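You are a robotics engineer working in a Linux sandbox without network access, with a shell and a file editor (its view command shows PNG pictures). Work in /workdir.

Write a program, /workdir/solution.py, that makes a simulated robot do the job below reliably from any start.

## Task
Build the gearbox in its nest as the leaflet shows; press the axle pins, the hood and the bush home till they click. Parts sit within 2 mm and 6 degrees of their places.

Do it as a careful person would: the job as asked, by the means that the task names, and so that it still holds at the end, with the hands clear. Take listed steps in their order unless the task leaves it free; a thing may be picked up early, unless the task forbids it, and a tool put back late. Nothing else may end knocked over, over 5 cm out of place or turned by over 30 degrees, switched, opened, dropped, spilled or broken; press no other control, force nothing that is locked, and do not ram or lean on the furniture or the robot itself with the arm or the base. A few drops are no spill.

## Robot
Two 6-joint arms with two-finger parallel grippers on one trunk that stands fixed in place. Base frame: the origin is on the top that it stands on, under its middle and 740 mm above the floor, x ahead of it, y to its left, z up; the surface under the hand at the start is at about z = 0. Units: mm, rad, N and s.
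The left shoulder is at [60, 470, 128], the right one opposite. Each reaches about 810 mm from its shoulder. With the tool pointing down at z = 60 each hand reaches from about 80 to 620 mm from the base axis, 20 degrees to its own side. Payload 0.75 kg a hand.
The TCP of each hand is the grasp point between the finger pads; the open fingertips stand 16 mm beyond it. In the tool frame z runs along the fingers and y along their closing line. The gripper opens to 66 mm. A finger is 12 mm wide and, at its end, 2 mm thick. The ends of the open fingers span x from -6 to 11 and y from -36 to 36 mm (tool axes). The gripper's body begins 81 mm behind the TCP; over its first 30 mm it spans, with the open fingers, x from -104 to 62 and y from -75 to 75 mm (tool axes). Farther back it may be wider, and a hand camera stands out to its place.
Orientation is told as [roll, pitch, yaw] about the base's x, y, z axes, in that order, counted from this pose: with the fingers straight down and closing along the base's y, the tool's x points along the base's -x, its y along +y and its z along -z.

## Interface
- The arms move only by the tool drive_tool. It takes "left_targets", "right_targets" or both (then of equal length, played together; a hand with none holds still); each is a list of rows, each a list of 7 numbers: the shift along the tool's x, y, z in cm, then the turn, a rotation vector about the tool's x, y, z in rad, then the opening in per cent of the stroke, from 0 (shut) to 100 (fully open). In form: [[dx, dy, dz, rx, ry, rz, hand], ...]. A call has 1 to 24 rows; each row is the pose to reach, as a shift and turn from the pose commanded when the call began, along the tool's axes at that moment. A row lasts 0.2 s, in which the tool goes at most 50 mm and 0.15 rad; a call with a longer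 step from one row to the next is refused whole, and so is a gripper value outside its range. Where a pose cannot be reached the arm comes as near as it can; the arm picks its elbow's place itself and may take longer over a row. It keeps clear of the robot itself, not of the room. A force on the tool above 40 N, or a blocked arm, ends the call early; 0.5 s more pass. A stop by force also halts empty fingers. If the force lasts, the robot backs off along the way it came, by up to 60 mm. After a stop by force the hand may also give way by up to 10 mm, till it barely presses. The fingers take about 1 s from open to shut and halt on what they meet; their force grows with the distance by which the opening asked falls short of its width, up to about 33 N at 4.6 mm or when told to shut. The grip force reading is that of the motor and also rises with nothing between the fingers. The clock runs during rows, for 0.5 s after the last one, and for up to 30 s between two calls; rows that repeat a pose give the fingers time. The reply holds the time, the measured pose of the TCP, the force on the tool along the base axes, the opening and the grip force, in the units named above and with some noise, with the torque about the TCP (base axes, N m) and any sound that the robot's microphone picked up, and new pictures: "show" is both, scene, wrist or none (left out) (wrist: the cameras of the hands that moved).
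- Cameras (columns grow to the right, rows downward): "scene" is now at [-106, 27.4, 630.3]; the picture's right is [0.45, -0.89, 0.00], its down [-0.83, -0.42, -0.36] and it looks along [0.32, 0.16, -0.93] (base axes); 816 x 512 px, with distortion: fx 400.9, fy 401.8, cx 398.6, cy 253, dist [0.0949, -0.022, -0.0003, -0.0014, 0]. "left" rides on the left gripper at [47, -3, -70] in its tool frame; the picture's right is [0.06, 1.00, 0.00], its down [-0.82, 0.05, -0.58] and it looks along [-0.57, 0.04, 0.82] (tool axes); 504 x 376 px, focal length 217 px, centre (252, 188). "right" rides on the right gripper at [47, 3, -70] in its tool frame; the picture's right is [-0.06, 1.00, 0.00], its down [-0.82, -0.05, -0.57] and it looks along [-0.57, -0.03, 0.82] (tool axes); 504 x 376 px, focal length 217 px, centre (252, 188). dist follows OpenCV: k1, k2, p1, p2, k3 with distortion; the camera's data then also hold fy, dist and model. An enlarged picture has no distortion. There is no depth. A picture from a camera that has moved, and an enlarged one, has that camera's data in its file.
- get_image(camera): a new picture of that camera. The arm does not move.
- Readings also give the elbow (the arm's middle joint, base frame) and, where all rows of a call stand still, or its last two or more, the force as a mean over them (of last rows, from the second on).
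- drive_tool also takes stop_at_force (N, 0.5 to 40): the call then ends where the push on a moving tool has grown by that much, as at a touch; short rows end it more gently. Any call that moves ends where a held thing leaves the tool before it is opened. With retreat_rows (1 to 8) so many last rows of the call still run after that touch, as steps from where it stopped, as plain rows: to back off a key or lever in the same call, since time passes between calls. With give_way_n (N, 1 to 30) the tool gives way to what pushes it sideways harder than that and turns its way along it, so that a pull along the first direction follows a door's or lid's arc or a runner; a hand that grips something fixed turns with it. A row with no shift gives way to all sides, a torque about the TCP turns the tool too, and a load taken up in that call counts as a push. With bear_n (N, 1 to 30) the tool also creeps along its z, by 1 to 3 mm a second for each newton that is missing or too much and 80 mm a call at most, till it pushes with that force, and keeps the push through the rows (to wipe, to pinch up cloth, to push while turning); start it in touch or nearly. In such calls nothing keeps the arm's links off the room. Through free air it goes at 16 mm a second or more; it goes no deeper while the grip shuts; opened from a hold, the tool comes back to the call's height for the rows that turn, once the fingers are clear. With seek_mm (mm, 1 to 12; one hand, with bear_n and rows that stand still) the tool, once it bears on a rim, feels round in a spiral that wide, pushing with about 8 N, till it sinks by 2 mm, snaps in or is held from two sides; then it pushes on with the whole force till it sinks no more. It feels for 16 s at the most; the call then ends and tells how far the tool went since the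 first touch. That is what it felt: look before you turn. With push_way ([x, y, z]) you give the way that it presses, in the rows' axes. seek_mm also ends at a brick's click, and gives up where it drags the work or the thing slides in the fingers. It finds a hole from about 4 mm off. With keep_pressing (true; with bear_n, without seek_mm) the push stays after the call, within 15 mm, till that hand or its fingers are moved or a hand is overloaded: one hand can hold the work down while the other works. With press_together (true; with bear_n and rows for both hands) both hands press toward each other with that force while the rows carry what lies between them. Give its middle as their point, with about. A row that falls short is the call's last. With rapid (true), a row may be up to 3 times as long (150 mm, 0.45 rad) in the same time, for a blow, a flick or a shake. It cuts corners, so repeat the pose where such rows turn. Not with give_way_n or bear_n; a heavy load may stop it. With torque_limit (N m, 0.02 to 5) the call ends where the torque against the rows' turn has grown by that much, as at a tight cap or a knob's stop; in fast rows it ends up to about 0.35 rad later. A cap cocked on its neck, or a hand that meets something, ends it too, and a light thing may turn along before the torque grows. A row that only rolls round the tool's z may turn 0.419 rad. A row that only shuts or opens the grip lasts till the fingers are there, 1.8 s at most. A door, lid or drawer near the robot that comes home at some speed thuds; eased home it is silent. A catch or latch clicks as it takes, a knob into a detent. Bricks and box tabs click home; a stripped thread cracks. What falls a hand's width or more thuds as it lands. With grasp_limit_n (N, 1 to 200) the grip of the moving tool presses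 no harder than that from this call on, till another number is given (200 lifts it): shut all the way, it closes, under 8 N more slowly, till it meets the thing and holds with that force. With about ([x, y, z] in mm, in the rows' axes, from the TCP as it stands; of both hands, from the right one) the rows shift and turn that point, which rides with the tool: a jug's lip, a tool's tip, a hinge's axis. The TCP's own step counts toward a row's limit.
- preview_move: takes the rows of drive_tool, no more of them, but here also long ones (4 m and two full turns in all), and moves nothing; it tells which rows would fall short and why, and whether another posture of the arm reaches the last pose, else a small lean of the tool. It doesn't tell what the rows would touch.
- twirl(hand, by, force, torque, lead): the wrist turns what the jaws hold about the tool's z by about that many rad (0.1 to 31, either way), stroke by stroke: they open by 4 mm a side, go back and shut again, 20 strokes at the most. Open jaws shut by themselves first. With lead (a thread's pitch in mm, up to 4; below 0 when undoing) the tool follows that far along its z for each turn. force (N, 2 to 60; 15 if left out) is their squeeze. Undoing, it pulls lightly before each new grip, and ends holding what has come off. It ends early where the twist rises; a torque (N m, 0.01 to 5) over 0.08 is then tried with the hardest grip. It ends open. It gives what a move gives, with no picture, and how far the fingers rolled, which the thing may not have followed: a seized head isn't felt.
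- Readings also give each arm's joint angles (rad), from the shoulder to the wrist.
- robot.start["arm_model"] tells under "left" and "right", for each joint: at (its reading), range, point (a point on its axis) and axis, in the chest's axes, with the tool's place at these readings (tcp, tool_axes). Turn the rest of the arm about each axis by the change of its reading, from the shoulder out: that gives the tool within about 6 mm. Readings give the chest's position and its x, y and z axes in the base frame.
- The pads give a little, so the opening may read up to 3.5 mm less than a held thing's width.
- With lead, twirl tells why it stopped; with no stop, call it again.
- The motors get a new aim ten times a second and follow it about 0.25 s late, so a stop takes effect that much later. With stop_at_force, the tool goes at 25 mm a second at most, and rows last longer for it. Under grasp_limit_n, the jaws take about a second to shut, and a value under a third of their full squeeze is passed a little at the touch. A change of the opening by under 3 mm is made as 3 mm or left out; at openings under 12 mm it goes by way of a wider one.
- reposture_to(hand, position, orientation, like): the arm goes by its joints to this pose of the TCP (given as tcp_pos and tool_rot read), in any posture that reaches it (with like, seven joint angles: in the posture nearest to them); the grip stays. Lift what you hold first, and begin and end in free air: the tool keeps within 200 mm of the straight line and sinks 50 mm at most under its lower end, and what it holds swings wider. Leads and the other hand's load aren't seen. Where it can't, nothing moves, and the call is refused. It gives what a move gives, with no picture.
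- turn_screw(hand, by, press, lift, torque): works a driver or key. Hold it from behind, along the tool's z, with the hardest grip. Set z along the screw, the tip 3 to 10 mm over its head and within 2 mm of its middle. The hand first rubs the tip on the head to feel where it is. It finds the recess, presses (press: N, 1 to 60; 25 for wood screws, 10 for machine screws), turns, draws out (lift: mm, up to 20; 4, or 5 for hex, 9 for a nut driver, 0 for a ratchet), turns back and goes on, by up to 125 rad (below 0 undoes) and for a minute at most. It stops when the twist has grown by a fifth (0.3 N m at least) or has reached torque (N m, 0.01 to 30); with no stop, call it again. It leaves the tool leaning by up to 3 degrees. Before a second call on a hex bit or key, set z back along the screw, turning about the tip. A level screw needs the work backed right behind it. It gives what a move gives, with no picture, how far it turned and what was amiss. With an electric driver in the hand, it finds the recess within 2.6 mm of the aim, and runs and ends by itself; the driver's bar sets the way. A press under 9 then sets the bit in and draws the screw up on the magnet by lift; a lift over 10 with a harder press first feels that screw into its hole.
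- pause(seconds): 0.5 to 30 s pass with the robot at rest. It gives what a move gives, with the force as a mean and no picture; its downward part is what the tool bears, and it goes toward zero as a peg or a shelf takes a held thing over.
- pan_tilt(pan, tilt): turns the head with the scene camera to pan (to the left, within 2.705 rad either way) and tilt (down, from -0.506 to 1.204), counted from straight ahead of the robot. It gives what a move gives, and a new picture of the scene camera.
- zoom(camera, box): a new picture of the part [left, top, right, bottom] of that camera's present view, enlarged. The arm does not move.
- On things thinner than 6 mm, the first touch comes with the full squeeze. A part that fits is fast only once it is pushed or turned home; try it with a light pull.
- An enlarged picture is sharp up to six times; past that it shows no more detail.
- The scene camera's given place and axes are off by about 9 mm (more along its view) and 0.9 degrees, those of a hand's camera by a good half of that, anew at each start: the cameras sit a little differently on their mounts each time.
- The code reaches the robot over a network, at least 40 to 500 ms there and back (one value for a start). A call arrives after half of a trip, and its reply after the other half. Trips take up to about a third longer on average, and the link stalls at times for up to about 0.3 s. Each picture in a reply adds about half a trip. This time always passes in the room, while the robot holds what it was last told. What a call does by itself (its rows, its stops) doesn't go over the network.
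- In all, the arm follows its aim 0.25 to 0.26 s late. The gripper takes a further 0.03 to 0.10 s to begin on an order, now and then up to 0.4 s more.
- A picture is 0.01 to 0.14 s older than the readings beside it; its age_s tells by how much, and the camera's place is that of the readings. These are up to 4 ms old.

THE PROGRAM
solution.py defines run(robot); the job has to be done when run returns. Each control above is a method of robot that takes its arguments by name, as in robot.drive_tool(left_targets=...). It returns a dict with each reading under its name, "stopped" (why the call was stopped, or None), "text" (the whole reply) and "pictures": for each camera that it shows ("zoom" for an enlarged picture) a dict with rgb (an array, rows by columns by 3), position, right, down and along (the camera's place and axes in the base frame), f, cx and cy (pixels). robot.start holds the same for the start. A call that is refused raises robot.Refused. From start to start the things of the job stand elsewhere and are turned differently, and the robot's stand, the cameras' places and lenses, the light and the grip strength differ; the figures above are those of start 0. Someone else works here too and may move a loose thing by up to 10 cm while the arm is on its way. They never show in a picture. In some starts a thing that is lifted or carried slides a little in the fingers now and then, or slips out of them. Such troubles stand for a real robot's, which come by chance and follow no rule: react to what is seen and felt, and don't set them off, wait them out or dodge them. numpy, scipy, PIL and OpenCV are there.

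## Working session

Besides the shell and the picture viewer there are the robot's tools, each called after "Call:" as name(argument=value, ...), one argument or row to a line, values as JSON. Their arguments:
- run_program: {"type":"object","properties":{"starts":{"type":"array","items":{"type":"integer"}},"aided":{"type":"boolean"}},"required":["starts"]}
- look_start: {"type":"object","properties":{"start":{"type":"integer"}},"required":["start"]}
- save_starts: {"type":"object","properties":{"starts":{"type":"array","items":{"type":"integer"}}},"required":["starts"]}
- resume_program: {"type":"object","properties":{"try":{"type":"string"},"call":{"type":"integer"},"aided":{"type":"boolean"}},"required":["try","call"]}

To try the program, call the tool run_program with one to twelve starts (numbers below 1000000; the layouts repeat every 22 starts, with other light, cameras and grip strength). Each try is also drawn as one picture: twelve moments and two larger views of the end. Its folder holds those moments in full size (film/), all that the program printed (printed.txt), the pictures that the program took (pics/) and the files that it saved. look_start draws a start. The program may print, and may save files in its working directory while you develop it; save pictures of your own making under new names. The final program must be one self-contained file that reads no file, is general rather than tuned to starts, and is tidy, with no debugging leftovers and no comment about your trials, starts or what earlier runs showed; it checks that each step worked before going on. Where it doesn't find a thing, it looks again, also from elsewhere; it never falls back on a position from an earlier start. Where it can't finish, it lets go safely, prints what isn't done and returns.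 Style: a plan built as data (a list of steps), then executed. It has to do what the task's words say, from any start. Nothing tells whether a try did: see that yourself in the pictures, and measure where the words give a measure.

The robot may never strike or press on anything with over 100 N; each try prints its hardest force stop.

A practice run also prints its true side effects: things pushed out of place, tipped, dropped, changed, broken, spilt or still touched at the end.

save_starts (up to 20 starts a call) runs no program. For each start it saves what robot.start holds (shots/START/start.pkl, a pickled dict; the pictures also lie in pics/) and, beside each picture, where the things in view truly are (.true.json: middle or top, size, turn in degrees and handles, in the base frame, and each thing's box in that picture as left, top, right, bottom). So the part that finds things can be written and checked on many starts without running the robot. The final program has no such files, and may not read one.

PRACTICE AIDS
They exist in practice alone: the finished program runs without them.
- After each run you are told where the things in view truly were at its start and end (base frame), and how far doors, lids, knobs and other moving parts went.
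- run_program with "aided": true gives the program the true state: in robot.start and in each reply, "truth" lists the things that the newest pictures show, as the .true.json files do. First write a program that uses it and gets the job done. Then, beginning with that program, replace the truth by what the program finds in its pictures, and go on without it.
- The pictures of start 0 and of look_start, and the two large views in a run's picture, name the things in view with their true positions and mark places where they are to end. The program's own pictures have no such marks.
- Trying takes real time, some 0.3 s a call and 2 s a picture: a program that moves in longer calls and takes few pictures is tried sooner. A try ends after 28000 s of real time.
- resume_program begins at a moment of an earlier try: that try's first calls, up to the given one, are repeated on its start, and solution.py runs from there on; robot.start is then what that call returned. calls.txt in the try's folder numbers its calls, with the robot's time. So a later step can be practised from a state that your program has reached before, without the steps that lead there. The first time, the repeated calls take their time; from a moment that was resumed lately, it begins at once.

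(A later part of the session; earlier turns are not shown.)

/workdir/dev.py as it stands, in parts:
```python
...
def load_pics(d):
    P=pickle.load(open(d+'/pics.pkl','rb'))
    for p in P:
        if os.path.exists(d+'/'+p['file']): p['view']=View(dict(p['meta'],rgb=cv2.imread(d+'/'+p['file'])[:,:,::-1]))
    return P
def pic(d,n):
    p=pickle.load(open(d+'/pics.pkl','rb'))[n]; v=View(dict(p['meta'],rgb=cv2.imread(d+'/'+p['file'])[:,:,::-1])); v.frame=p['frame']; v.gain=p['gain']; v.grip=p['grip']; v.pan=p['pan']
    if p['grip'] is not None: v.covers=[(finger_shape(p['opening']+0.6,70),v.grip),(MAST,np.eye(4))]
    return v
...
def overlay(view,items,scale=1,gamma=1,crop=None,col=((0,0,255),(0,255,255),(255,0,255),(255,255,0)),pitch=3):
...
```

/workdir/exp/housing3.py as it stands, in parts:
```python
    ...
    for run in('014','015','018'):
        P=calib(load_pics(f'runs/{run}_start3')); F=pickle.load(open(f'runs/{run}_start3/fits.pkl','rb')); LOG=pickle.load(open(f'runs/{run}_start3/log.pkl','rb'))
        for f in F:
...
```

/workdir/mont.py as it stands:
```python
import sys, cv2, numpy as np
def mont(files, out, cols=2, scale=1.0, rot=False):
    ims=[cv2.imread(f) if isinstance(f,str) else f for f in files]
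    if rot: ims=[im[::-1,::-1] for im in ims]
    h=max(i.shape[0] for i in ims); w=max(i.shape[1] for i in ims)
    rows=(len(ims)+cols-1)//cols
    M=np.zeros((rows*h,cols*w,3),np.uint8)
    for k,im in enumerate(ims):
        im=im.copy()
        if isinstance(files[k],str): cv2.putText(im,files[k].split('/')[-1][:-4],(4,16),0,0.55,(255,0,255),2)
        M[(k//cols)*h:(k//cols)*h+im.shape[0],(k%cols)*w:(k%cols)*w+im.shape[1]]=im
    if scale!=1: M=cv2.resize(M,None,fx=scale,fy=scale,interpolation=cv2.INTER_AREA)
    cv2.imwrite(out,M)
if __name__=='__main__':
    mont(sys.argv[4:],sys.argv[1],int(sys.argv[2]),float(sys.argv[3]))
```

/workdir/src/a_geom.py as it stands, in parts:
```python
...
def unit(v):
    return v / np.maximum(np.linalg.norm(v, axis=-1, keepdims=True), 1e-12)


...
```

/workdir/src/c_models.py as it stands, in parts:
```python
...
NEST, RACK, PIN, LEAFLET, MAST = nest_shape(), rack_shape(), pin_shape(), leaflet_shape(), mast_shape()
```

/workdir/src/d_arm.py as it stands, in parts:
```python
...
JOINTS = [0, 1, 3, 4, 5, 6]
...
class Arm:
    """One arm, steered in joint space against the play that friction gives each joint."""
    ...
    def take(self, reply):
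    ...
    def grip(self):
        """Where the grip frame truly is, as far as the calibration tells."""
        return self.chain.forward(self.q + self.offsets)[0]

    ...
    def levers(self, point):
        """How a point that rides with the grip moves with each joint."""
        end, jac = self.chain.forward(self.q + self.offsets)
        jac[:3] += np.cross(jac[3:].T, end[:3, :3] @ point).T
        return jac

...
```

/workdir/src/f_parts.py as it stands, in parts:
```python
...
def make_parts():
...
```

```bash
cd /workdir && cat > exp/q.py <<'E'
from dev import *
import collections
for s in (69,66,67):
    L=pickle.load(open(f'runs/024_start{s}/log.pkl','rb'))
    c=collections.Counter()
    for i,l in enumerate(L):
        if l['call']=='preview_move':
            t=l['r']['text']
            if 'fall short' in t:
                k=''.join(ch for ch in t if not ch.isdigit())[:60]
                if c[k]<1: print(s,i,len(list(l['args'].values())[0]),t[:700])
                c[k]+=1
    print(c.most_common(3))
E
./r exp/q.py | cut -c1-900
```

```text
69 232 17 right hand would fall short: row 9, 10, 11, 12, 13, 14, 15, 16, 17 (row 9: the arm would meet the other arm; short by 4.0 mm and 0.0 rad; no clear posture reaches the last pose from here; it does with the tool turned by [-0.017, 0.524, -0.017] rad about the base axes)
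69 236 17 right hand would fall short: row 10, 11, 12, 13, 14, 15, 16, 17 (row 10: the arm would meet the other arm; short by 18.0 mm and 0.035 rad; no clear posture reaches the last pose from here; it does with the tool turned by [0.384, -0.349, 0.087] rad about the base axes)
69 251 17 right hand would fall short: row 11, 12, 13, 14, 15, 16, 17 (row 11: the arm would meet the other arm; short by 6.0 mm and 0.017 rad; no clear posture reaches the last pose from here; it does with the tool turned by [0.017, -0.209, -0.157] rad about the base axes)
69 254 15 right hand would fall short: row 11, 12, 13, 14, 15 (row 11: the arm would meet the other arm; short by 25.0 mm and 0.0 rad; no clear posture reaches the last pose from here; it does with the tool turned by [0.087, 0.244, -0.052] rad about the base axes)
69 301 15 right hand would fall short: row 10, 11, 12, 13, 14, 15 (row 10: the arm would meet the other arm; short by 6.0 mm and 0.035 rad; no clear posture reaches the last pose from here; it does with the tool turned by [0.052, 0.262, 0.0] rad about the base axes)
69 310 17 right hand would fall short: row 5, 6, 7, 8, 9, 10, 11, 12, 13, 14, 15, 16, 17 (row 5: the arm would meet the other arm; short by 14.0 mm and 0.035 rad; no clear posture reaches the last pose from here; it does with the tool turned by [0.0, -0.262, 0.052] rad about the base axes)
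69 333 13 right hand would fall short: row 4, 5, 6, 7, 8, 9, 10, 11, 12, 13 (row 4: the arm would meet the other arm; short by 8.0 mm and 0.105 rad; no clear posture reaches the last pose from here; it does with the tool turned by [0.489, -0.122, 0.122] rad about the base axes)
69 362 15 right hand would fall short: row 5, 6, 7, 8, 9, 10, 11, 12, 13, 14, 15 (row 5: the arm would meet the other arm; short by 18.0 mm and 0.052 rad; no clear posture reaches the last pose from here; it does with the tool turned by [-0.244, -0.017, -0.105] rad about the base axes)
69 732 17 right hand would fall short: row 4, 5, 6, 7, 8, 9, 10, 11, 12, 13, 14, 15, 16, 17 (row 4: the arm would meet the other arm; short by 4.0 mm and 0.017 rad; another posture of the arm reaches the last pose)
[('right hand would fall short: row , , , , , ,  (row : the arm', 98), ('right hand would fall short: row , , , , , , , , ,  (row : t', 96), ('right hand would fall short: row , , , , , , , ,  (row : the', 63)]
66 269 17 right hand would fall short: row 9, 10, 11, 12, 13, 14, 15, 16, 17 (row 9: the arm would meet the other arm; short by 6.0 mm and 0.017 rad; no clear posture reaches the last pose from here; it does with the tool turned by [0.367, 0.384, 0.017] rad about the base axes)
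66 275 17 right hand would fall short: row 10, 11, 12, 13, 14, 15, 16, 17 (row 10: the arm would meet the other arm; short by 16.0 mm and 0.035 rad; another posture of the arm reaches the last pose)
66 277 16 right hand would fall short: row 10, 11, 12, 13, 14, 15, 16 (row 10: the arm would meet the other arm; short by 9.0 mm and 0.07 rad; no clear posture reaches the last pose from here; it does with the tool turned by [0.262, 0.052, 0.0] rad about the base axes)
66 344 17 right hand would fall short: row 12, 13, 14, 15, 16, 17 (row 12: joint 6 at its end (1 is at the shoulder); short by 2.0 mm and 1.204 rad; another posture of the arm reaches the last pose)
66 348 17 right hand would fall short: row 13, 14, 15, 16, 17 (row 13: joint 6 at its end (1 is at the shoulder); short by 7.0 mm and 0.925 rad; another posture of the arm reaches the last pose)
66 351 17 right hand would fall short: row 14, 15 (row 14: joint 6 at its end (1 is at the shoulder); short by 1.0 mm and 0.803 rad; another posture of the arm reaches the last pose)
66 355 15 left hand would fall short: row 8, 9, 10, 11, 12, 13, 14, 15 (row 8: the arm would meet the other arm; short by 21.0 mm and 0.052 rad; no clear posture reaches the last pose from here; it does with the tool turned by [-0.384, 0.349, -0.122] rad about the base axes)
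[('right hand would fall short: row , , , , ,  (row : joint  at', 134), ('right hand would fall short: row ,  (row : joint  at its end', 24), ('left hand would fall short: row , , , , , , ,  (row : the ar', 21)]
67 92 15 left hand would fall short: row 9, 10, 11, 12, 13, 14, 15 (row 9: the arm would meet the other arm; short by 32.0 mm and 0.035 rad; no clear posture reaches the last pose from here; it does with the tool turned by [-0.227, 0.471, 0.0] rad about the base axes)
67 93 15 left hand would fall short: row 8, 9, 10, 11, 12, 13, 14, 15 (row 8: the arm would meet the other arm; short by 20.0 mm and 0.035 rad; no clear posture reaches the last pose from here; it does with the tool turned by [-0.087, 0.524, 0.0] rad about the base axes)
67 363 17 right hand would fall short: row 11, 12, 13, 14, 15, 16, 17 (row 11: the arm would meet the other arm; short by 30.0 mm and 0.087 rad; no clear posture reaches the last pose from here)
67 478 13 left hand would fall short: row 5, 6, 7, 8, 9, 10, 11, 12, 13 (row 5: the arm would meet the other arm; short by 12.0 mm and 0.052 rad; no clear posture reaches the last pose from here)
67 759 17 left hand would fall short: row 13, 14, 15, 16, 17 (row 13: joint 6 at its end (1 is at the shoulder); short by 8.0 mm and 0.925 rad; another posture of the arm reaches the last pose)
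67 768 17 left hand would fall short: row 12, 13, 14, 15, 16, 17 (row 12: joint 6 at its end (1 is at the shoulder); short by 1.0 mm and 0.977 rad; another posture of the arm reaches the last pose)
67 823 16 left hand would fall short: row 15, 16 (row 15: joint 6 at its end (1 is at the shoulder); short by 2.0 mm and 1.03 rad; another posture of the arm reaches the last pose)
67 907 13 right hand would fall short: row 6, 7, 8, 9, 10, 11, 12, 13 (row 6: the arm would meet the other arm; short by 43.0 mm and 0.087 rad; no clear posture reaches the last pose from here)
67 1181 13 right hand would fall short: row 5, 6, 7, 8, 9, 10, 11, 12, 13 (row 5: the arm would meet the other arm; short by 3.0 mm and 0.0 rad; no clear posture reaches the last pose from here; it does with the tool turned by [0.349, 0.384, -0.07] rad about the base axes)
67 1294 17 right hand would fall short: row 8, 9, 10, 11, 12, 13, 14, 15, 16, 17 (row 8: the arm would meet the other arm; short by 12.0 mm and 0.017 rad; no clear posture reaches the last pose from here; it does with the tool turned by [0.367, 0.367, 0.0] rad about the base axes)
67 1307 17 left hand would fall short: row 15, 16, 17 (row 15: joint 6 at its end (1 is at the shoulder); short by 2.0 mm and 1.1 rad; another posture of the arm reaches the last pose)
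[('left hand would fall short: row , , , ,  (row : joint  at it', 172), ('left hand would fall short: row ,  (row : joint  at its end ', 83), ('right hand would fall short: row , , , , , , ,  (row : the a', 77)]
```

```bash
cd /workdir && cat > exp/show.py <<'E'
from dev import *
# usage: show.py run n1 n2 ...  (prefix o = with overlay of the fit that used it)
d=glob.glob('runs/*'+sys.argv[1])[-1] if not sys.argv[1].startswith('runs') else sys.argv[1]
d=sorted(glob.glob('runs/*'+sys.argv[1]))[-1]
P=pickle.load(open(d+'/pics.pkl','rb')); F=pickle.load(open(d+'/fits.pkl','rb')); parts=make_parts()
SH={n:p.shape for n,p in parts.items()}; SH.update(nest=NEST,rack=RACK,assembly=parts['housing'].shape)
ims=[]
for a in sys.argv[2:]:
    n=int(a.lstrip('o')); v=pic(d,n); items=[]
    if a[0]=='o':
        for f in F:
            if n in [k for k,_ in f['views']]: items=[(SH[k],T) for k,T in f['items']]
    im=overlay(v,items,1,0.65,pitch=4)
    if im.shape[1]>600: im=cv2.resize(im,None,fx=504/im.shape[1],fy=504/im.shape[1],interpolation=cv2.INTER_AREA)
    cv2.putText(im,a,(4,16),0,0.55,(255,0,255),2); ims.append(im)
mont(ims,'v/a.png',3 if len(ims)>4 else 2)
E
./r exp/show.py 024_start67 o111 113 o113 115 117 181
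cat > exp/q.py <<'E'
from dev import *
st=pickle.load(open('shots/0/start.pkl','rb'))
print(np.array(st['arm_model']['right']['range']).T)
L=pickle.load(open('runs/024_start68/log.pkl','rb'))
for l in L[-6:]: print(l['call'],np.array(l['r']['right_joint angles']),l['r']['right_tcp_pos'],l['r']['right_tool_rot'],l['r']['right_opening'])
L=pickle.load(open('runs/024_start66/log.pkl','rb'))
l=L[344]; print(np.array(list(l['args'].values())[0])); print(l['r']['text'])
for k in range(344,300,-1):
    if 'right_joint angles' in L[k]['r'] : print(k,L[k]['call'],L[k]['r']['right_joint angles'],L[k]['r']['right_tool_rot']); break
E
./r exp/q.py
```

```text
[[-3.05 -1.82  0.    0.03 -3.05 -1.83 -3.05]
 [ 3.05  1.22  0.    3.11  3.05  2.2   3.05]]
drive_tool [ 1.52  1.1   0.    0.42 -0.02  2.06 -0.02] [90.5, 37.9, 47.0] [-0.007, 0.438, 1.532] 23.6
drive_tool [ 1.52  1.1   0.    0.42 -0.02  2.06 -0.02] [90.6, 37.9, 47.0] [-0.007, 0.438, 1.532] 23.6
drive_tool [ 1.52  1.1   0.    0.42 -0.02  2.06 -0.02] [90.6, 37.9, 47.0] [-0.007, 0.438, 1.532] 23.6
drive_tool [ 1.52  1.1   0.    0.42 -0.02  2.06 -0.02] [90.6, 37.9, 47.0] [-0.007, 0.438, 1.532] 23.6
drive_tool [ 1.52  1.1   0.    0.42 -0.02  2.06 -0.02] [90.7, 38.0, 47.0] [-0.007, 0.438, 1.532] 23.6
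drive_tool [ 1.52  1.1   0.    0.42 -0.02  2.06 -0.02] [90.7, 38.0, 47.0] [-0.007, 0.438, 1.532] 23.6
[[-0.08 -0.05 -1.69  0.01 -0.01 -0.14 50.  ]
 [-0.06  0.02 -1.7   0.01 -0.01 -0.43 50.  ]
 [-0.02  0.08 -1.7   0.02 -0.02 -0.72 50.  ]
 [ 0.03  0.11 -1.71  0.02 -0.02 -1.   50.  ]
 [ 0.08  0.13 -1.71  0.02 -0.02 -1.29 50.  ]
 [ 0.14  0.13 -1.71  0.02 -0.02 -1.58 50.  ]
 [ 0.19  0.11 -1.71  0.02 -0.02 -1.87 50.  ]
 [ 0.24  0.07 -1.71  0.02 -0.02 -2.15 50.  ]
 [ 0.27  0.02 -1.71  0.02 -0.01 -2.44 50.  ]
 [ 0.29 -0.04 -1.71  0.02 -0.01 -2.73 50.  ]
 [ 0.3  -0.11 -1.71  0.02  0.   -3.01 50.  ]
 [ 0.3  -0.14 -1.71 -0.02 -0.01  3.12 50.  ]
 [ 0.35 -0.09  3.36 -0.02 -0.01  3.12 50.  ]
 [ 0.05 -0.11  3.36 -0.02 -0.01  3.06 50.  ]
 [ 0.35  0.21  3.36 -0.02 -0.01  3.12 50.  ]
 [ 0.65 -0.07  3.35  0.02  0.01 -3.1  50.  ]
 [ 0.35 -0.39  3.36 -0.02 -0.01  3.12 50.  ]]
right hand would fall short: row 12, 13, 14, 15, 16, 17 (row 12: joint 6 at its end (1 is at the shoulder); short by 2.0 mm and 1.204 rad; another posture of the arm reaches the last pose)
343 drive_tool [1.148, 0.15, 0.0, 1.993, -0.012, 1.009, 1.138] [-0.014, -0.005, 0.016]
```

View /workdir/v/a.png

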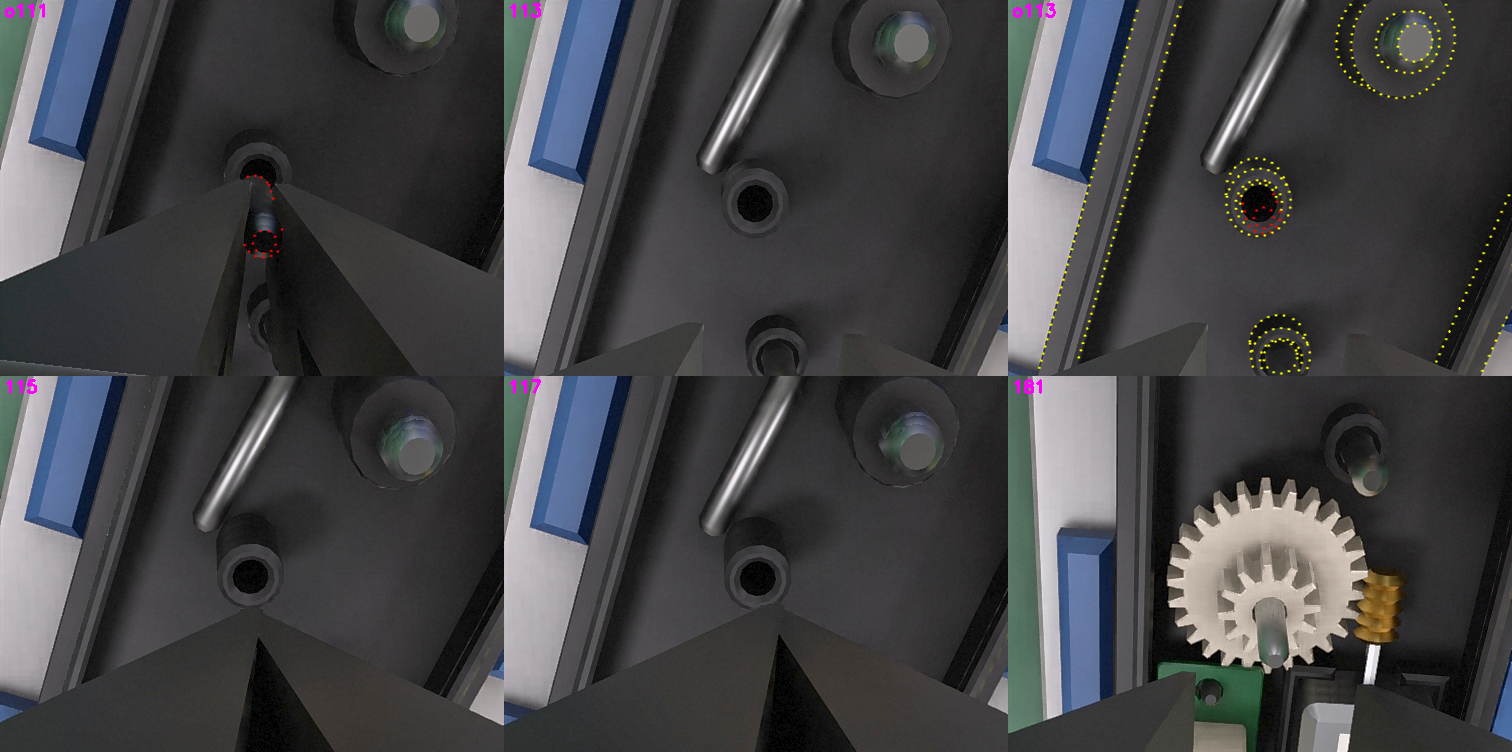

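```bash
cd /workdir && cat > exp/q.py <<'E'
from dev import *
import re
rows=[]
for d in sorted(glob.glob('runs/024*')):
    L=open(d+'/out.txt').read().split('\n'); title=''
    for i,l in enumerate(L):
        if l.startswith('=='): title=l[3:32]
        if l.startswith('  sunk'):
            num=lambda s:np.array([float(x) for x in re.findall(r'-?\d+\.\d*',s)])
            s=num(l); m=num(L[i-1]); n=0
            while 'settle' in L[i-1-n]: n+=1
            print(d[-2:],title.ljust(30),n,'settle',-m[:5],'sunk',s[:2],round(s[2]-s[6],1),s[3:5])
L=pickle.load(open('runs/024_start67/log.pkl','rb'))
print(L[592]['r']['text'])
for k in range(590,596): 
    r=L[k]['r']; print(k+1,L[k]['call'],np.array(r['left_joint angles'])[JOINTS],r['left_tcp_pos'],r['left_wrist_force'],r['left_opening'])
print(np.array(L[592]['args']['left_targets']))
E
./r exp/q.py; grep -v "settle\|  nest \|plan\|again" runs/024_start67/out.txt | cut -c1-170 | sed -n '150,175p'
```

```text
66 set the housing into the nest  5 settle [ 0.64 -0.13 -0.23 -1.25 -0.49] sunk [-0.15 -0.05] -3.8 [-2.06 -0.57]
66 press the first axle pin home  4 settle [ 0.24  0.29 -0.11  0.13  0.54] sunk [0.44 0.45] -3.4 [0.73 0.8 ]
66 press the second axle pin hom  7 settle [-0.24  0.41  0.62  1.78  0.98] sunk [-0.41 -0.09] -1.2 [2.18 0.98]
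66 press the third axle pin home  5 settle [-0.36 -0.4  -0.01  0.27  0.27] sunk [-0.56  0.07] -3.5 [1.07 0.23]
67 set the housing into the nest  2 settle [0.19 0.02 0.51 0.1  0.06] sunk [ 0.12 -0.39] -4.3 [-0.81  0.11]
67 press the first axle pin home  4 settle [-0.46  0.11 -0.03  0.59  0.19] sunk [-0.01  0.49] -3.5 [1.27 0.28]
67 press the second axle pin hom  1 settle [-0.31  0.22 -0.77  1.02 -0.28] sunk [0.03 1.57] -2.8 [ 1.63 -0.12]
67 press the third axle pin home  2 settle [ 0.25  0.39 -0.47  0.93  0.54] sunk [0.2  0.61] -3.6 [1.85 0.64]
67 lay the motor into its pocket  4 settle [ 0.32 -0.52  0.55 -0.61  0.22] sunk [-0.13 -1.1 ] -4.9 [-1.59  0.5 ]
67 set the driver board on its s  5 settle [ 0.42  0.07 -0.75  0.43 -0.05] sunk [ 0.21 -0.29] -3.6 [-0.27  0.18]
67 put the white gear on its pin  4 settle [-0.5   0.28 -0.16 -0.43 -0.24] sunk [-0.31 -0.76] 0.7 [-0.2  -0.25]
67 put the white gear on its pin  7 settle [-0.32 -0.32  1.1   0.56 -0.06] sunk [-0.46 -1.52] 0.3 [1.03 0.09]
67 put the white gear on its pin  4 settle [ 0.07 -0.06  1.41  1.39  0.25] sunk [ 0.05 -0.78] 0.3 [1.91 0.34]
67 put the white gear on its pin  3 settle [-0.33  0.53 -0.24  1.25  0.2 ] sunk [-0.06  0.92] -3.9 [2.01 0.16]
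67 put the yellow gear on its pi  3 settle [-0.14  0.18  1.4  -0.21 -0.78] sunk [0.01 0.5 ] -2.5 [ 0.77 -0.6 ]
67 put the red gear on its pin c  2 settle [-0.51 -0.3   1.53 -0.2  -0.14] sunk [-0.87 -0.38] -4.1 [0.97 0.12]
67 put the output gear on its sh  5 settle [ 0.57 -0.23 -0.45 -0.27 -0.77] sunk [0.45 0.78] -4.0 [ 0.79 -0.53]
68 set the housing into the nest  4 settle [-0.21 -0.16  0.7   0.95 -0.51] sunk [ 0.01 -0.94] -4.4 [ 0.15 -0.49]
68 press the first axle pin home  2 settle [ 0.23 -0.46 -0.04  0.55 -0.64] sunk [ 0.37 -0.42] -0.7 [ 1.13 -0.67]
68 press the second axle pin hom  3 settle [ 0.26  0.31  0.08  1.44 -0.07] sunk [-0.    0.26] -1.9 [ 2.07 -0.01]
68 press the third axle pin home  2 settle [ 0.39  0.16  0.56  0.2  -0.57] sunk [-0.38  0.94] -2.6 [ 1.23 -0.55]
68 lay the motor into its pocket  1 settle [-0.07 -0.41 -0.38 -0.16  0.03] sunk [ 0.06 -2.43] -4.6 [-1.    0.09]
69 set the housing into the nest  2 settle [-0.05 -0.46 -0.18 -0.56  0.27] sunk [ 0.05 -1.25] -2.8 [-1.14  0.25]
69 press the first axle pin home  3 settle [ 0.31 -0.31  1.35  0.56 -0.01] sunk [0.45 0.04] -3.1 [1.38 0.15]
69 press the second axle pin hom  1 settle [-0.39  0.02 -0.41  1.48  0.39] sunk [ 0.43 -0.72] -1.6 [1.87 0.29]
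69 press the third axle pin home  3 settle [ 0.28 -0.35  0.56 -1.1   0.05] sunk [ 0.36 -0.46] -2.1 [-0.47  0.12]
clock: 770.5
left_tcp_pos: [125.0, -4.6, 44.1]
left_tool_rot: [0.054, -0.007, -1.637]
left_wrist_force: [-0.6, -8.1, 5.4]
left_mean force: [0.21, -8.16, 5.69]
left_torque: [0.36, 0.09, 0.03]
left_opening: 10.3
left_finger_force: 33.4
left_joint angles: [1.457, 0.513, 0.0, 1.457, -0.058, 1.155, -0.159]
left_elbow: [82.9, 271.9, 359.8]
right_tcp_pos: [297.9, -294.1, 219.7]
right_tool_rot: [0.065, -0.021, 0.611]
right_wrist_force: [-0.5, -0.7, 0.0]
right_mean force: [0.15, -0.08, 0.02]
right_torque: [-0.01, 0.0, 0.03]
right_opening: 15.8
right_finger_force: 0.0
right_joint angles: [0.593, -0.222, 0.0, 1.841, 0.065, 1.503, -0.024]
right_elbow: [54.0, -474.0, 434.1]
left joints allow a turn about the tool's z of: [2.793, -3.142]
chest position: [0.0, 0.1, 127.9]
chest axes: [[1.0, 0.0, 0.0], [0.0, 1.0, 0.0], [0.0, 0.0, 1.0]]
head pan, tilt: [-0.552, 1.199]
heard: pop
591 drive_tool [ 1.46  0.52  1.4  -0.06  1.25 -0.16] [124.8, -3.4, 59.8] [-0.1, 2.5, -2.5] 10.3
592 drive_tool [ 1.46  0.53  1.4  -0.06  1.25 -0.16] [125.0, -2.7, 52.6] [-0.1, 4.9, 2.0] 10.3
593 drive_tool [ 1.46  0.51  1.46 -0.06  1.16 -0.16] [125.0, -4.6, 44.1] [-0.6, -8.1, 5.4] 10.3
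594 drive_tool [ 1.45  0.51  1.46 -0.06  1.15 -0.16] [126.1, -4.4, 43.1] [0.8, -0.6, 0.6] 10.3
595 drive_tool [ 1.45  0.51  1.46 -0.06  1.15 -0.16] [126.2, -4.7, 43.0] [1.0, -6.7, 0.5] 10.3
596 drive_tool [ 1.45  0.51  1.46 -0.06  1.15 -0.16] [126.1, -4.6, 43.0] [-0.1, -2.0, -0.7] 10.3
[[-0.    0.05 -0.47 -0.01 -0.02 -0.    0.  ]
 [-0.1   0.06 -1.11 -0.01 -0.04 -0.    0.  ]
 [-0.11  0.05 -0.94 -0.01 -0.05 -0.    0.  ]
 [-0.11  0.12 -0.75 -0.01 -0.05 -0.    0.  ]
 [-0.13  0.11 -0.58 -0.01 -0.05 -0.    0.  ]
 [-0.15  0.1  -0.4  -0.01 -0.06 -0.    0.  ]
 [-0.16  0.09 -0.22 -0.01 -0.06 -0.    0.  ]
 [-0.18  0.08 -0.05 -0.01 -0.06 -0.    0.  ]
 [-0.2   0.07  0.13 -0.01 -0.07 -0.    0.  ]
 [-0.18  0.07  0.18 -0.01 -0.07 -0.    0.  ]
 [-0.17  0.06  0.23 -0.01 -0.07 -0.    0.  ]
 [-0.15  0.06  0.28 -0.01 -0.07 -0.    0.  ]
 [-0.14  0.05  0.32 -0.01 -0.06 -0.    0.  ]
 [-0.14  0.05  0.32 -0.01 -0.06 -0.    0.  ]
 [-0.14  0.05  0.32 -0.01 -0.06 -0.    0.  ]]
  sunk [-0.87 -0.38  6.41  0.97  0.12 -0.07] entry 10.55 [-1.   5.8  1. ]
  down [ 0.33 -3.09  4.29 -0.79  0.03 -0.09] [  2.  -10.6   2.3]
  wiggled [ 1.31 -3.6   4.36 -1.16 -0.12  0.22] [ 0.6 -6.3  0.4]
  wiggled [ 2.34 -3.11  4.58 -1.08  0.02  0.33] [ 2.4 -8.7  1. ]
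  asm 0.58 823 [ 1.21 -1.48  0.42  0.27  0.61 -0.08]
  seat 0.8 619 [ 0.03  0.49 -1.24 -0.39 -0.4  -0.07] pic 201
== put the output gear on its shaft call 675 clock 887.0
  sight output gear [0.48 0.47 0.47] 0.74 0.65 [235.12  51.78  -0.34] 0.17 [ 0.36  0.47 -1.21  0.36 -0.45 10.03] pic 202
  shut 13.0 [-0.32  0.79 -0.9   0.51  0.32  0.07]
  held 0.71 702 [ 1.32  0.2  -0.13 -0.33  0.01  0.13] pic 207
  held 0.72 706 [ 0.05 -0.   -0.08 -0.04 -0.   -0.02] pic 209
  asm 0.57 426 [ 0.87 -1.16  0.21  0.07  0.13 -0.45]
  sunk [ 0.45  0.78  4.45  0.79 -0.53 -0.24] entry 8.4 [-1.9  8.8  1.2]
  down [ 0.46  1.74  0.85  0.36 -0.08 -0.09] [-0.3  1.8 13. ]
  asm 0.53 584 [ 1.19 -0.48  0.02  0.05  0.26 -0.23]
  seat 0.63 687 [-0.01 -0.22  1.38 -5.8   0.56  7.54] pic 211
  asm 0.54 471 [ 1.05 -0.41  0.01 -0.01  0.21 -0.14]
  top press 6 [ 0.25  0.43 -1.27  1.14  0.24  0.05] [-0.5  6.1 11.9]
  asm 0.52 537 [ 0.72 -0.56 -0.31 -0.02  0.2  -0.07]
  seat 0.47 677 [-0.02 -0.17  0.32 -2.9  -0.05  0.73] pic 215
== press the hood home call 728 clock 957.6
ASIDE hood
  sight hood [0.7 0.7 0.7] 0.85 0.62 [-30.72 281.9   -1.34] 0.82 [-0.22 -0.51  4.35  1.44 -0.5   0.27] pic 216
  shut 57.2 [-0.25  0.48  0.59  0.09  0.25  0.1 ]
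  held 0.77 715 [ 1.14  0.22  0.5  -0.19 -0.37  0.29] pic 221
SETBACK no hand can take the hood as it lies
```

```bash
cd /workdir && cat > exp/q.py <<'E'
from dev import *
st=pickle.load(open('shots/0/start.pkl','rb'))
class Fake:
    def __init__(s): s.start=st
for d in sorted(glob.glob('runs/024*')):
    L=pickle.load(open(d+'/log.pkl','rb')); A={s:Arm(Fake(),s) for s in('left','right')}
    for k,l in enumerate(L):
        if l['call']!='drive_tool': continue
        side=list(l['args'])[0].split('_')[0]; a=A[side]; q0=a.q.copy(); g0=a.grip; a.take(l['r']); dq=(a.q-q0)*1e3
        R=np.array(l['args'][side+'_targets'])
        if len(R)in(4,5,6) and np.allclose(R[-1],R[-2]) and R[-1,2]>1.0 and abs(dq[2])<6 and dq[1]>3 and R[-1,6]==0:
            J=a.levers(np.zeros(3)); out=unit(g0[:2,3]-[60,470 if side=='left' else -470])
            print(d[-2:],k,side[0],dq.round(1),'outward by joint',(out@J[:2]*dq/1e3).round(2)[1:5:1],'dz',round(a.grip[2,3]-g0[2,3],1),'slope',round((out@J[:2,1])/J[2,1],2))
E
./r exp/q.py
```

```text
66 95 r [ 2.9 18.  -2.2 -3.1 -1.8  3.2] outward by joint [-1.96  0.87  0.01  0.38] dz -6.5 slope 0.27
66 149 l [-1.9 13.6 -0.3  3.5 -2.  -3. ] outward by joint [-1.3   0.08  0.1   0.44] dz -6.9 slope 0.18
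66 165 l [-0.3 11.6 -2.7  2.8  2.1 -0.9] outward by joint [-1.04  0.79  0.01 -0.46] dz -5.3 slope 0.17
66 213 l [ 0.5 10.5  0.4 -0.2 -3.8  0.7] outward by joint [-0.95 -0.12  0.    0.82] dz -5.4 slope 0.18
66 257 l [ 1.3 14.9 -0.8 -2.1 -0.6  2.1] outward by joint [-1.29  0.26 -0.07  0.13] dz -7.1 slope 0.18
66 339 r [-0.1 19.9  0.5  1.1 -1.3 -1.6] outward by joint [-2.36 -0.22 -0.    0.28] dz -7.2 slope 0.34
66 439 r [ 0.3 18.1 -1.9 -0.3  1.2  0.8] outward by joint [-2.17  0.75  0.   -0.26] dz -6.0 slope 0.34
66 539 r [ 0.4 19.8 -2.8  0.9  3.1  1.1] outward by joint [-2.39  1.11 -0.   -0.66] dz -6.4 slope 0.34
66 639 r [-1.  14.8  0.5  1.7 -1.6 -2.8] outward by joint [-1.78 -0.2  -0.    0.34] dz -5.4 slope 0.34
67 86 r [ 0.4 12.7 -0.5  0.2 -6.9  2.1] outward by joint [-1.54  0.18  0.    1.49] dz -6.0 slope 0.25
67 172 r [-0.9 10.9  0.9  1.4 -4.5 -3.9] outward by joint [-1.27 -0.29  0.01  0.96] dz -6.1 slope 0.21
67 205 r [ 0.7 18.2 -2.5 -1.6  0.2  1.3] outward by joint [-2.11  0.82 -0.01 -0.05] dz -8.4 slope 0.23
67 263 l [-1.  14.4  0.4 -0.1 -2.9 -0.8] outward by joint [-1.46 -0.15  0.    0.62] dz -7.0 slope 0.21
67 297 l [ 0.1 12.1 -1.2 -2.5  2.1 -2.1] outward by joint [-1.13  0.39  0.03 -0.45] dz -5.2 slope 0.21
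67 334 l [ 0.5 18.1 -5.  -0.9  3.   0.2] outward by joint [-1.64  1.56  0.01 -0.63] dz -6.6 slope 0.21
67 354 l [-0.2 14.  -1.   0.8 -1.  -0.5] outward by joint [-1.3   0.36 -0.01  0.21] dz -5.9 slope 0.21
67 394 r [ 0.8 17.8 -1.5  3.9 -1.2  0.8] outward by joint [-2.01  0.51  0.35  0.21] dz -5.9 slope 0.32
67 425 r [-0.2 20.2 -0.6  2.1 -1.9 -1.2] outward by joint [-2.17  0.22  0.01  0.4 ] dz -9.0 slope 0.24
67 464 r [-0.8 14.6 -0.6  2.6 -1.5 -2. ] outward by joint [-1.5   0.2   0.02  0.31] dz -6.4 slope 0.23
67 555 l [ 0.2  7.5 -3.2 -0.8 -0.3  1.5] outward by joint [-0.65  1.01  0.01  0.07] dz -2.7 slope 0.18
67 568 l [-0.1 12.3 -5.5  1.6  1.5 -0.6] outward by joint [-1.07  1.72 -0.02 -0.32] dz -4.4 slope 0.18
67 581 l [ 0.1 11.6 -3.1  0.4  0.7 -0. ] outward by joint [-1.01  0.99 -0.   -0.16] dz -4.7 slope 0.18
67 591 l [ 0.3 15.   0.2 -2.4 -2.2  3.3] outward by joint [-1.37 -0.05  0.02  0.47] dz -7.2 slope 0.19
67 628 l [-0.7 17.9 -2.7  0.6  2.3 -0.9] outward by joint [-1.61  0.9  -0.01 -0.49] dz -7.5 slope 0.2
67 665 l [ 0.1 23.8 -4.6  1.5  1.8 -0.6] outward by joint [-2.18  1.58 -0.02 -0.38] dz -9.2 slope 0.21
67 705 l [-0.5 17.9 -1.6  0.8  2.7 -1. ] outward by joint [-1.54  0.56 -0.01 -0.57] dz -7.0 slope 0.21
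67 754 l [ 0.7 16.3 -1.   0.1  2.4  0.7] outward by joint [-1.95  0.38 -0.   -0.51] dz -6.2 slope 0.3
67 893 l [-0.5 13.7  0.5  1.3 -1.6 -1.6] outward by joint [-1.64 -0.18 -0.01  0.33] dz -6.5 slope 0.26
67 1029 l [-0.5 16.7 -1.8 -1.9 -0.8 -1.2] outward by joint [-1.99  0.6   0.01  0.17] dz -7.6 slope 0.25
67 1159 l [ 1.  12.7  1.8 -0.5 -1.9  0.8] outward by joint [-1.53 -0.58  0.    0.42] dz -6.8 slope 0.24
67 1289 l [-0.  13.3  0.7  0.3 -4.8 -4.5] outward by joint [-1.58 -0.23 -0.    1.03] dz -6.9 slope 0.24
68 96 r [-0.4 14.8  1.9 -0.1 -2.7 -0.3] outward by joint [-1.74 -0.53  0.    0.59] dz -8.7 slope 0.22
68 149 l [ 0.1 10.6 -0.9 -0.9  0.4  1.6] outward by joint [-1.01  0.31 -0.   -0.08] dz -4.2 slope 0.23
68 186 l [ 0.5 13.6  0.2  0.4 -2.7 -1.7] outward by joint [-1.25 -0.07  0.    0.59] dz -5.5 slope 0.23
68 222 l [ 2.6 17.6 -0.1 -1.8  0.4  5.7] outward by joint [-1.52  0.02 -0.   -0.08] dz -6.6 slope 0.23
68 267 r [-0.9 14.8 -0.7 -0.2 -2.   1.1] outward by joint [-1.79  0.28 -0.    0.44] dz -4.7 slope 0.37
69 85 r [ 0.3 10.1  3.8 -1.8 -4.   1.1] outward by joint [-1.13 -1.22  0.01  0.87] dz -6.1 slope 0.23
69 138 l [-0.8 16.6  0.5  1.  -2.6 -3.6] outward by joint [-1.59 -0.18  0.02  0.57] dz -8.0 slope 0.2
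69 175 l [ 0.9 11.2 -0.5 -0.9 -3.6  0.9] outward by joint [-0.99  0.16 -0.02  0.78] dz -5.0 slope 0.19
69 219 l [-0.  13.9  0.4 -0.2 -3.3  1.3] outward by joint [-1.17 -0.14 -0.    0.71] dz -6.3 slope 0.19
```

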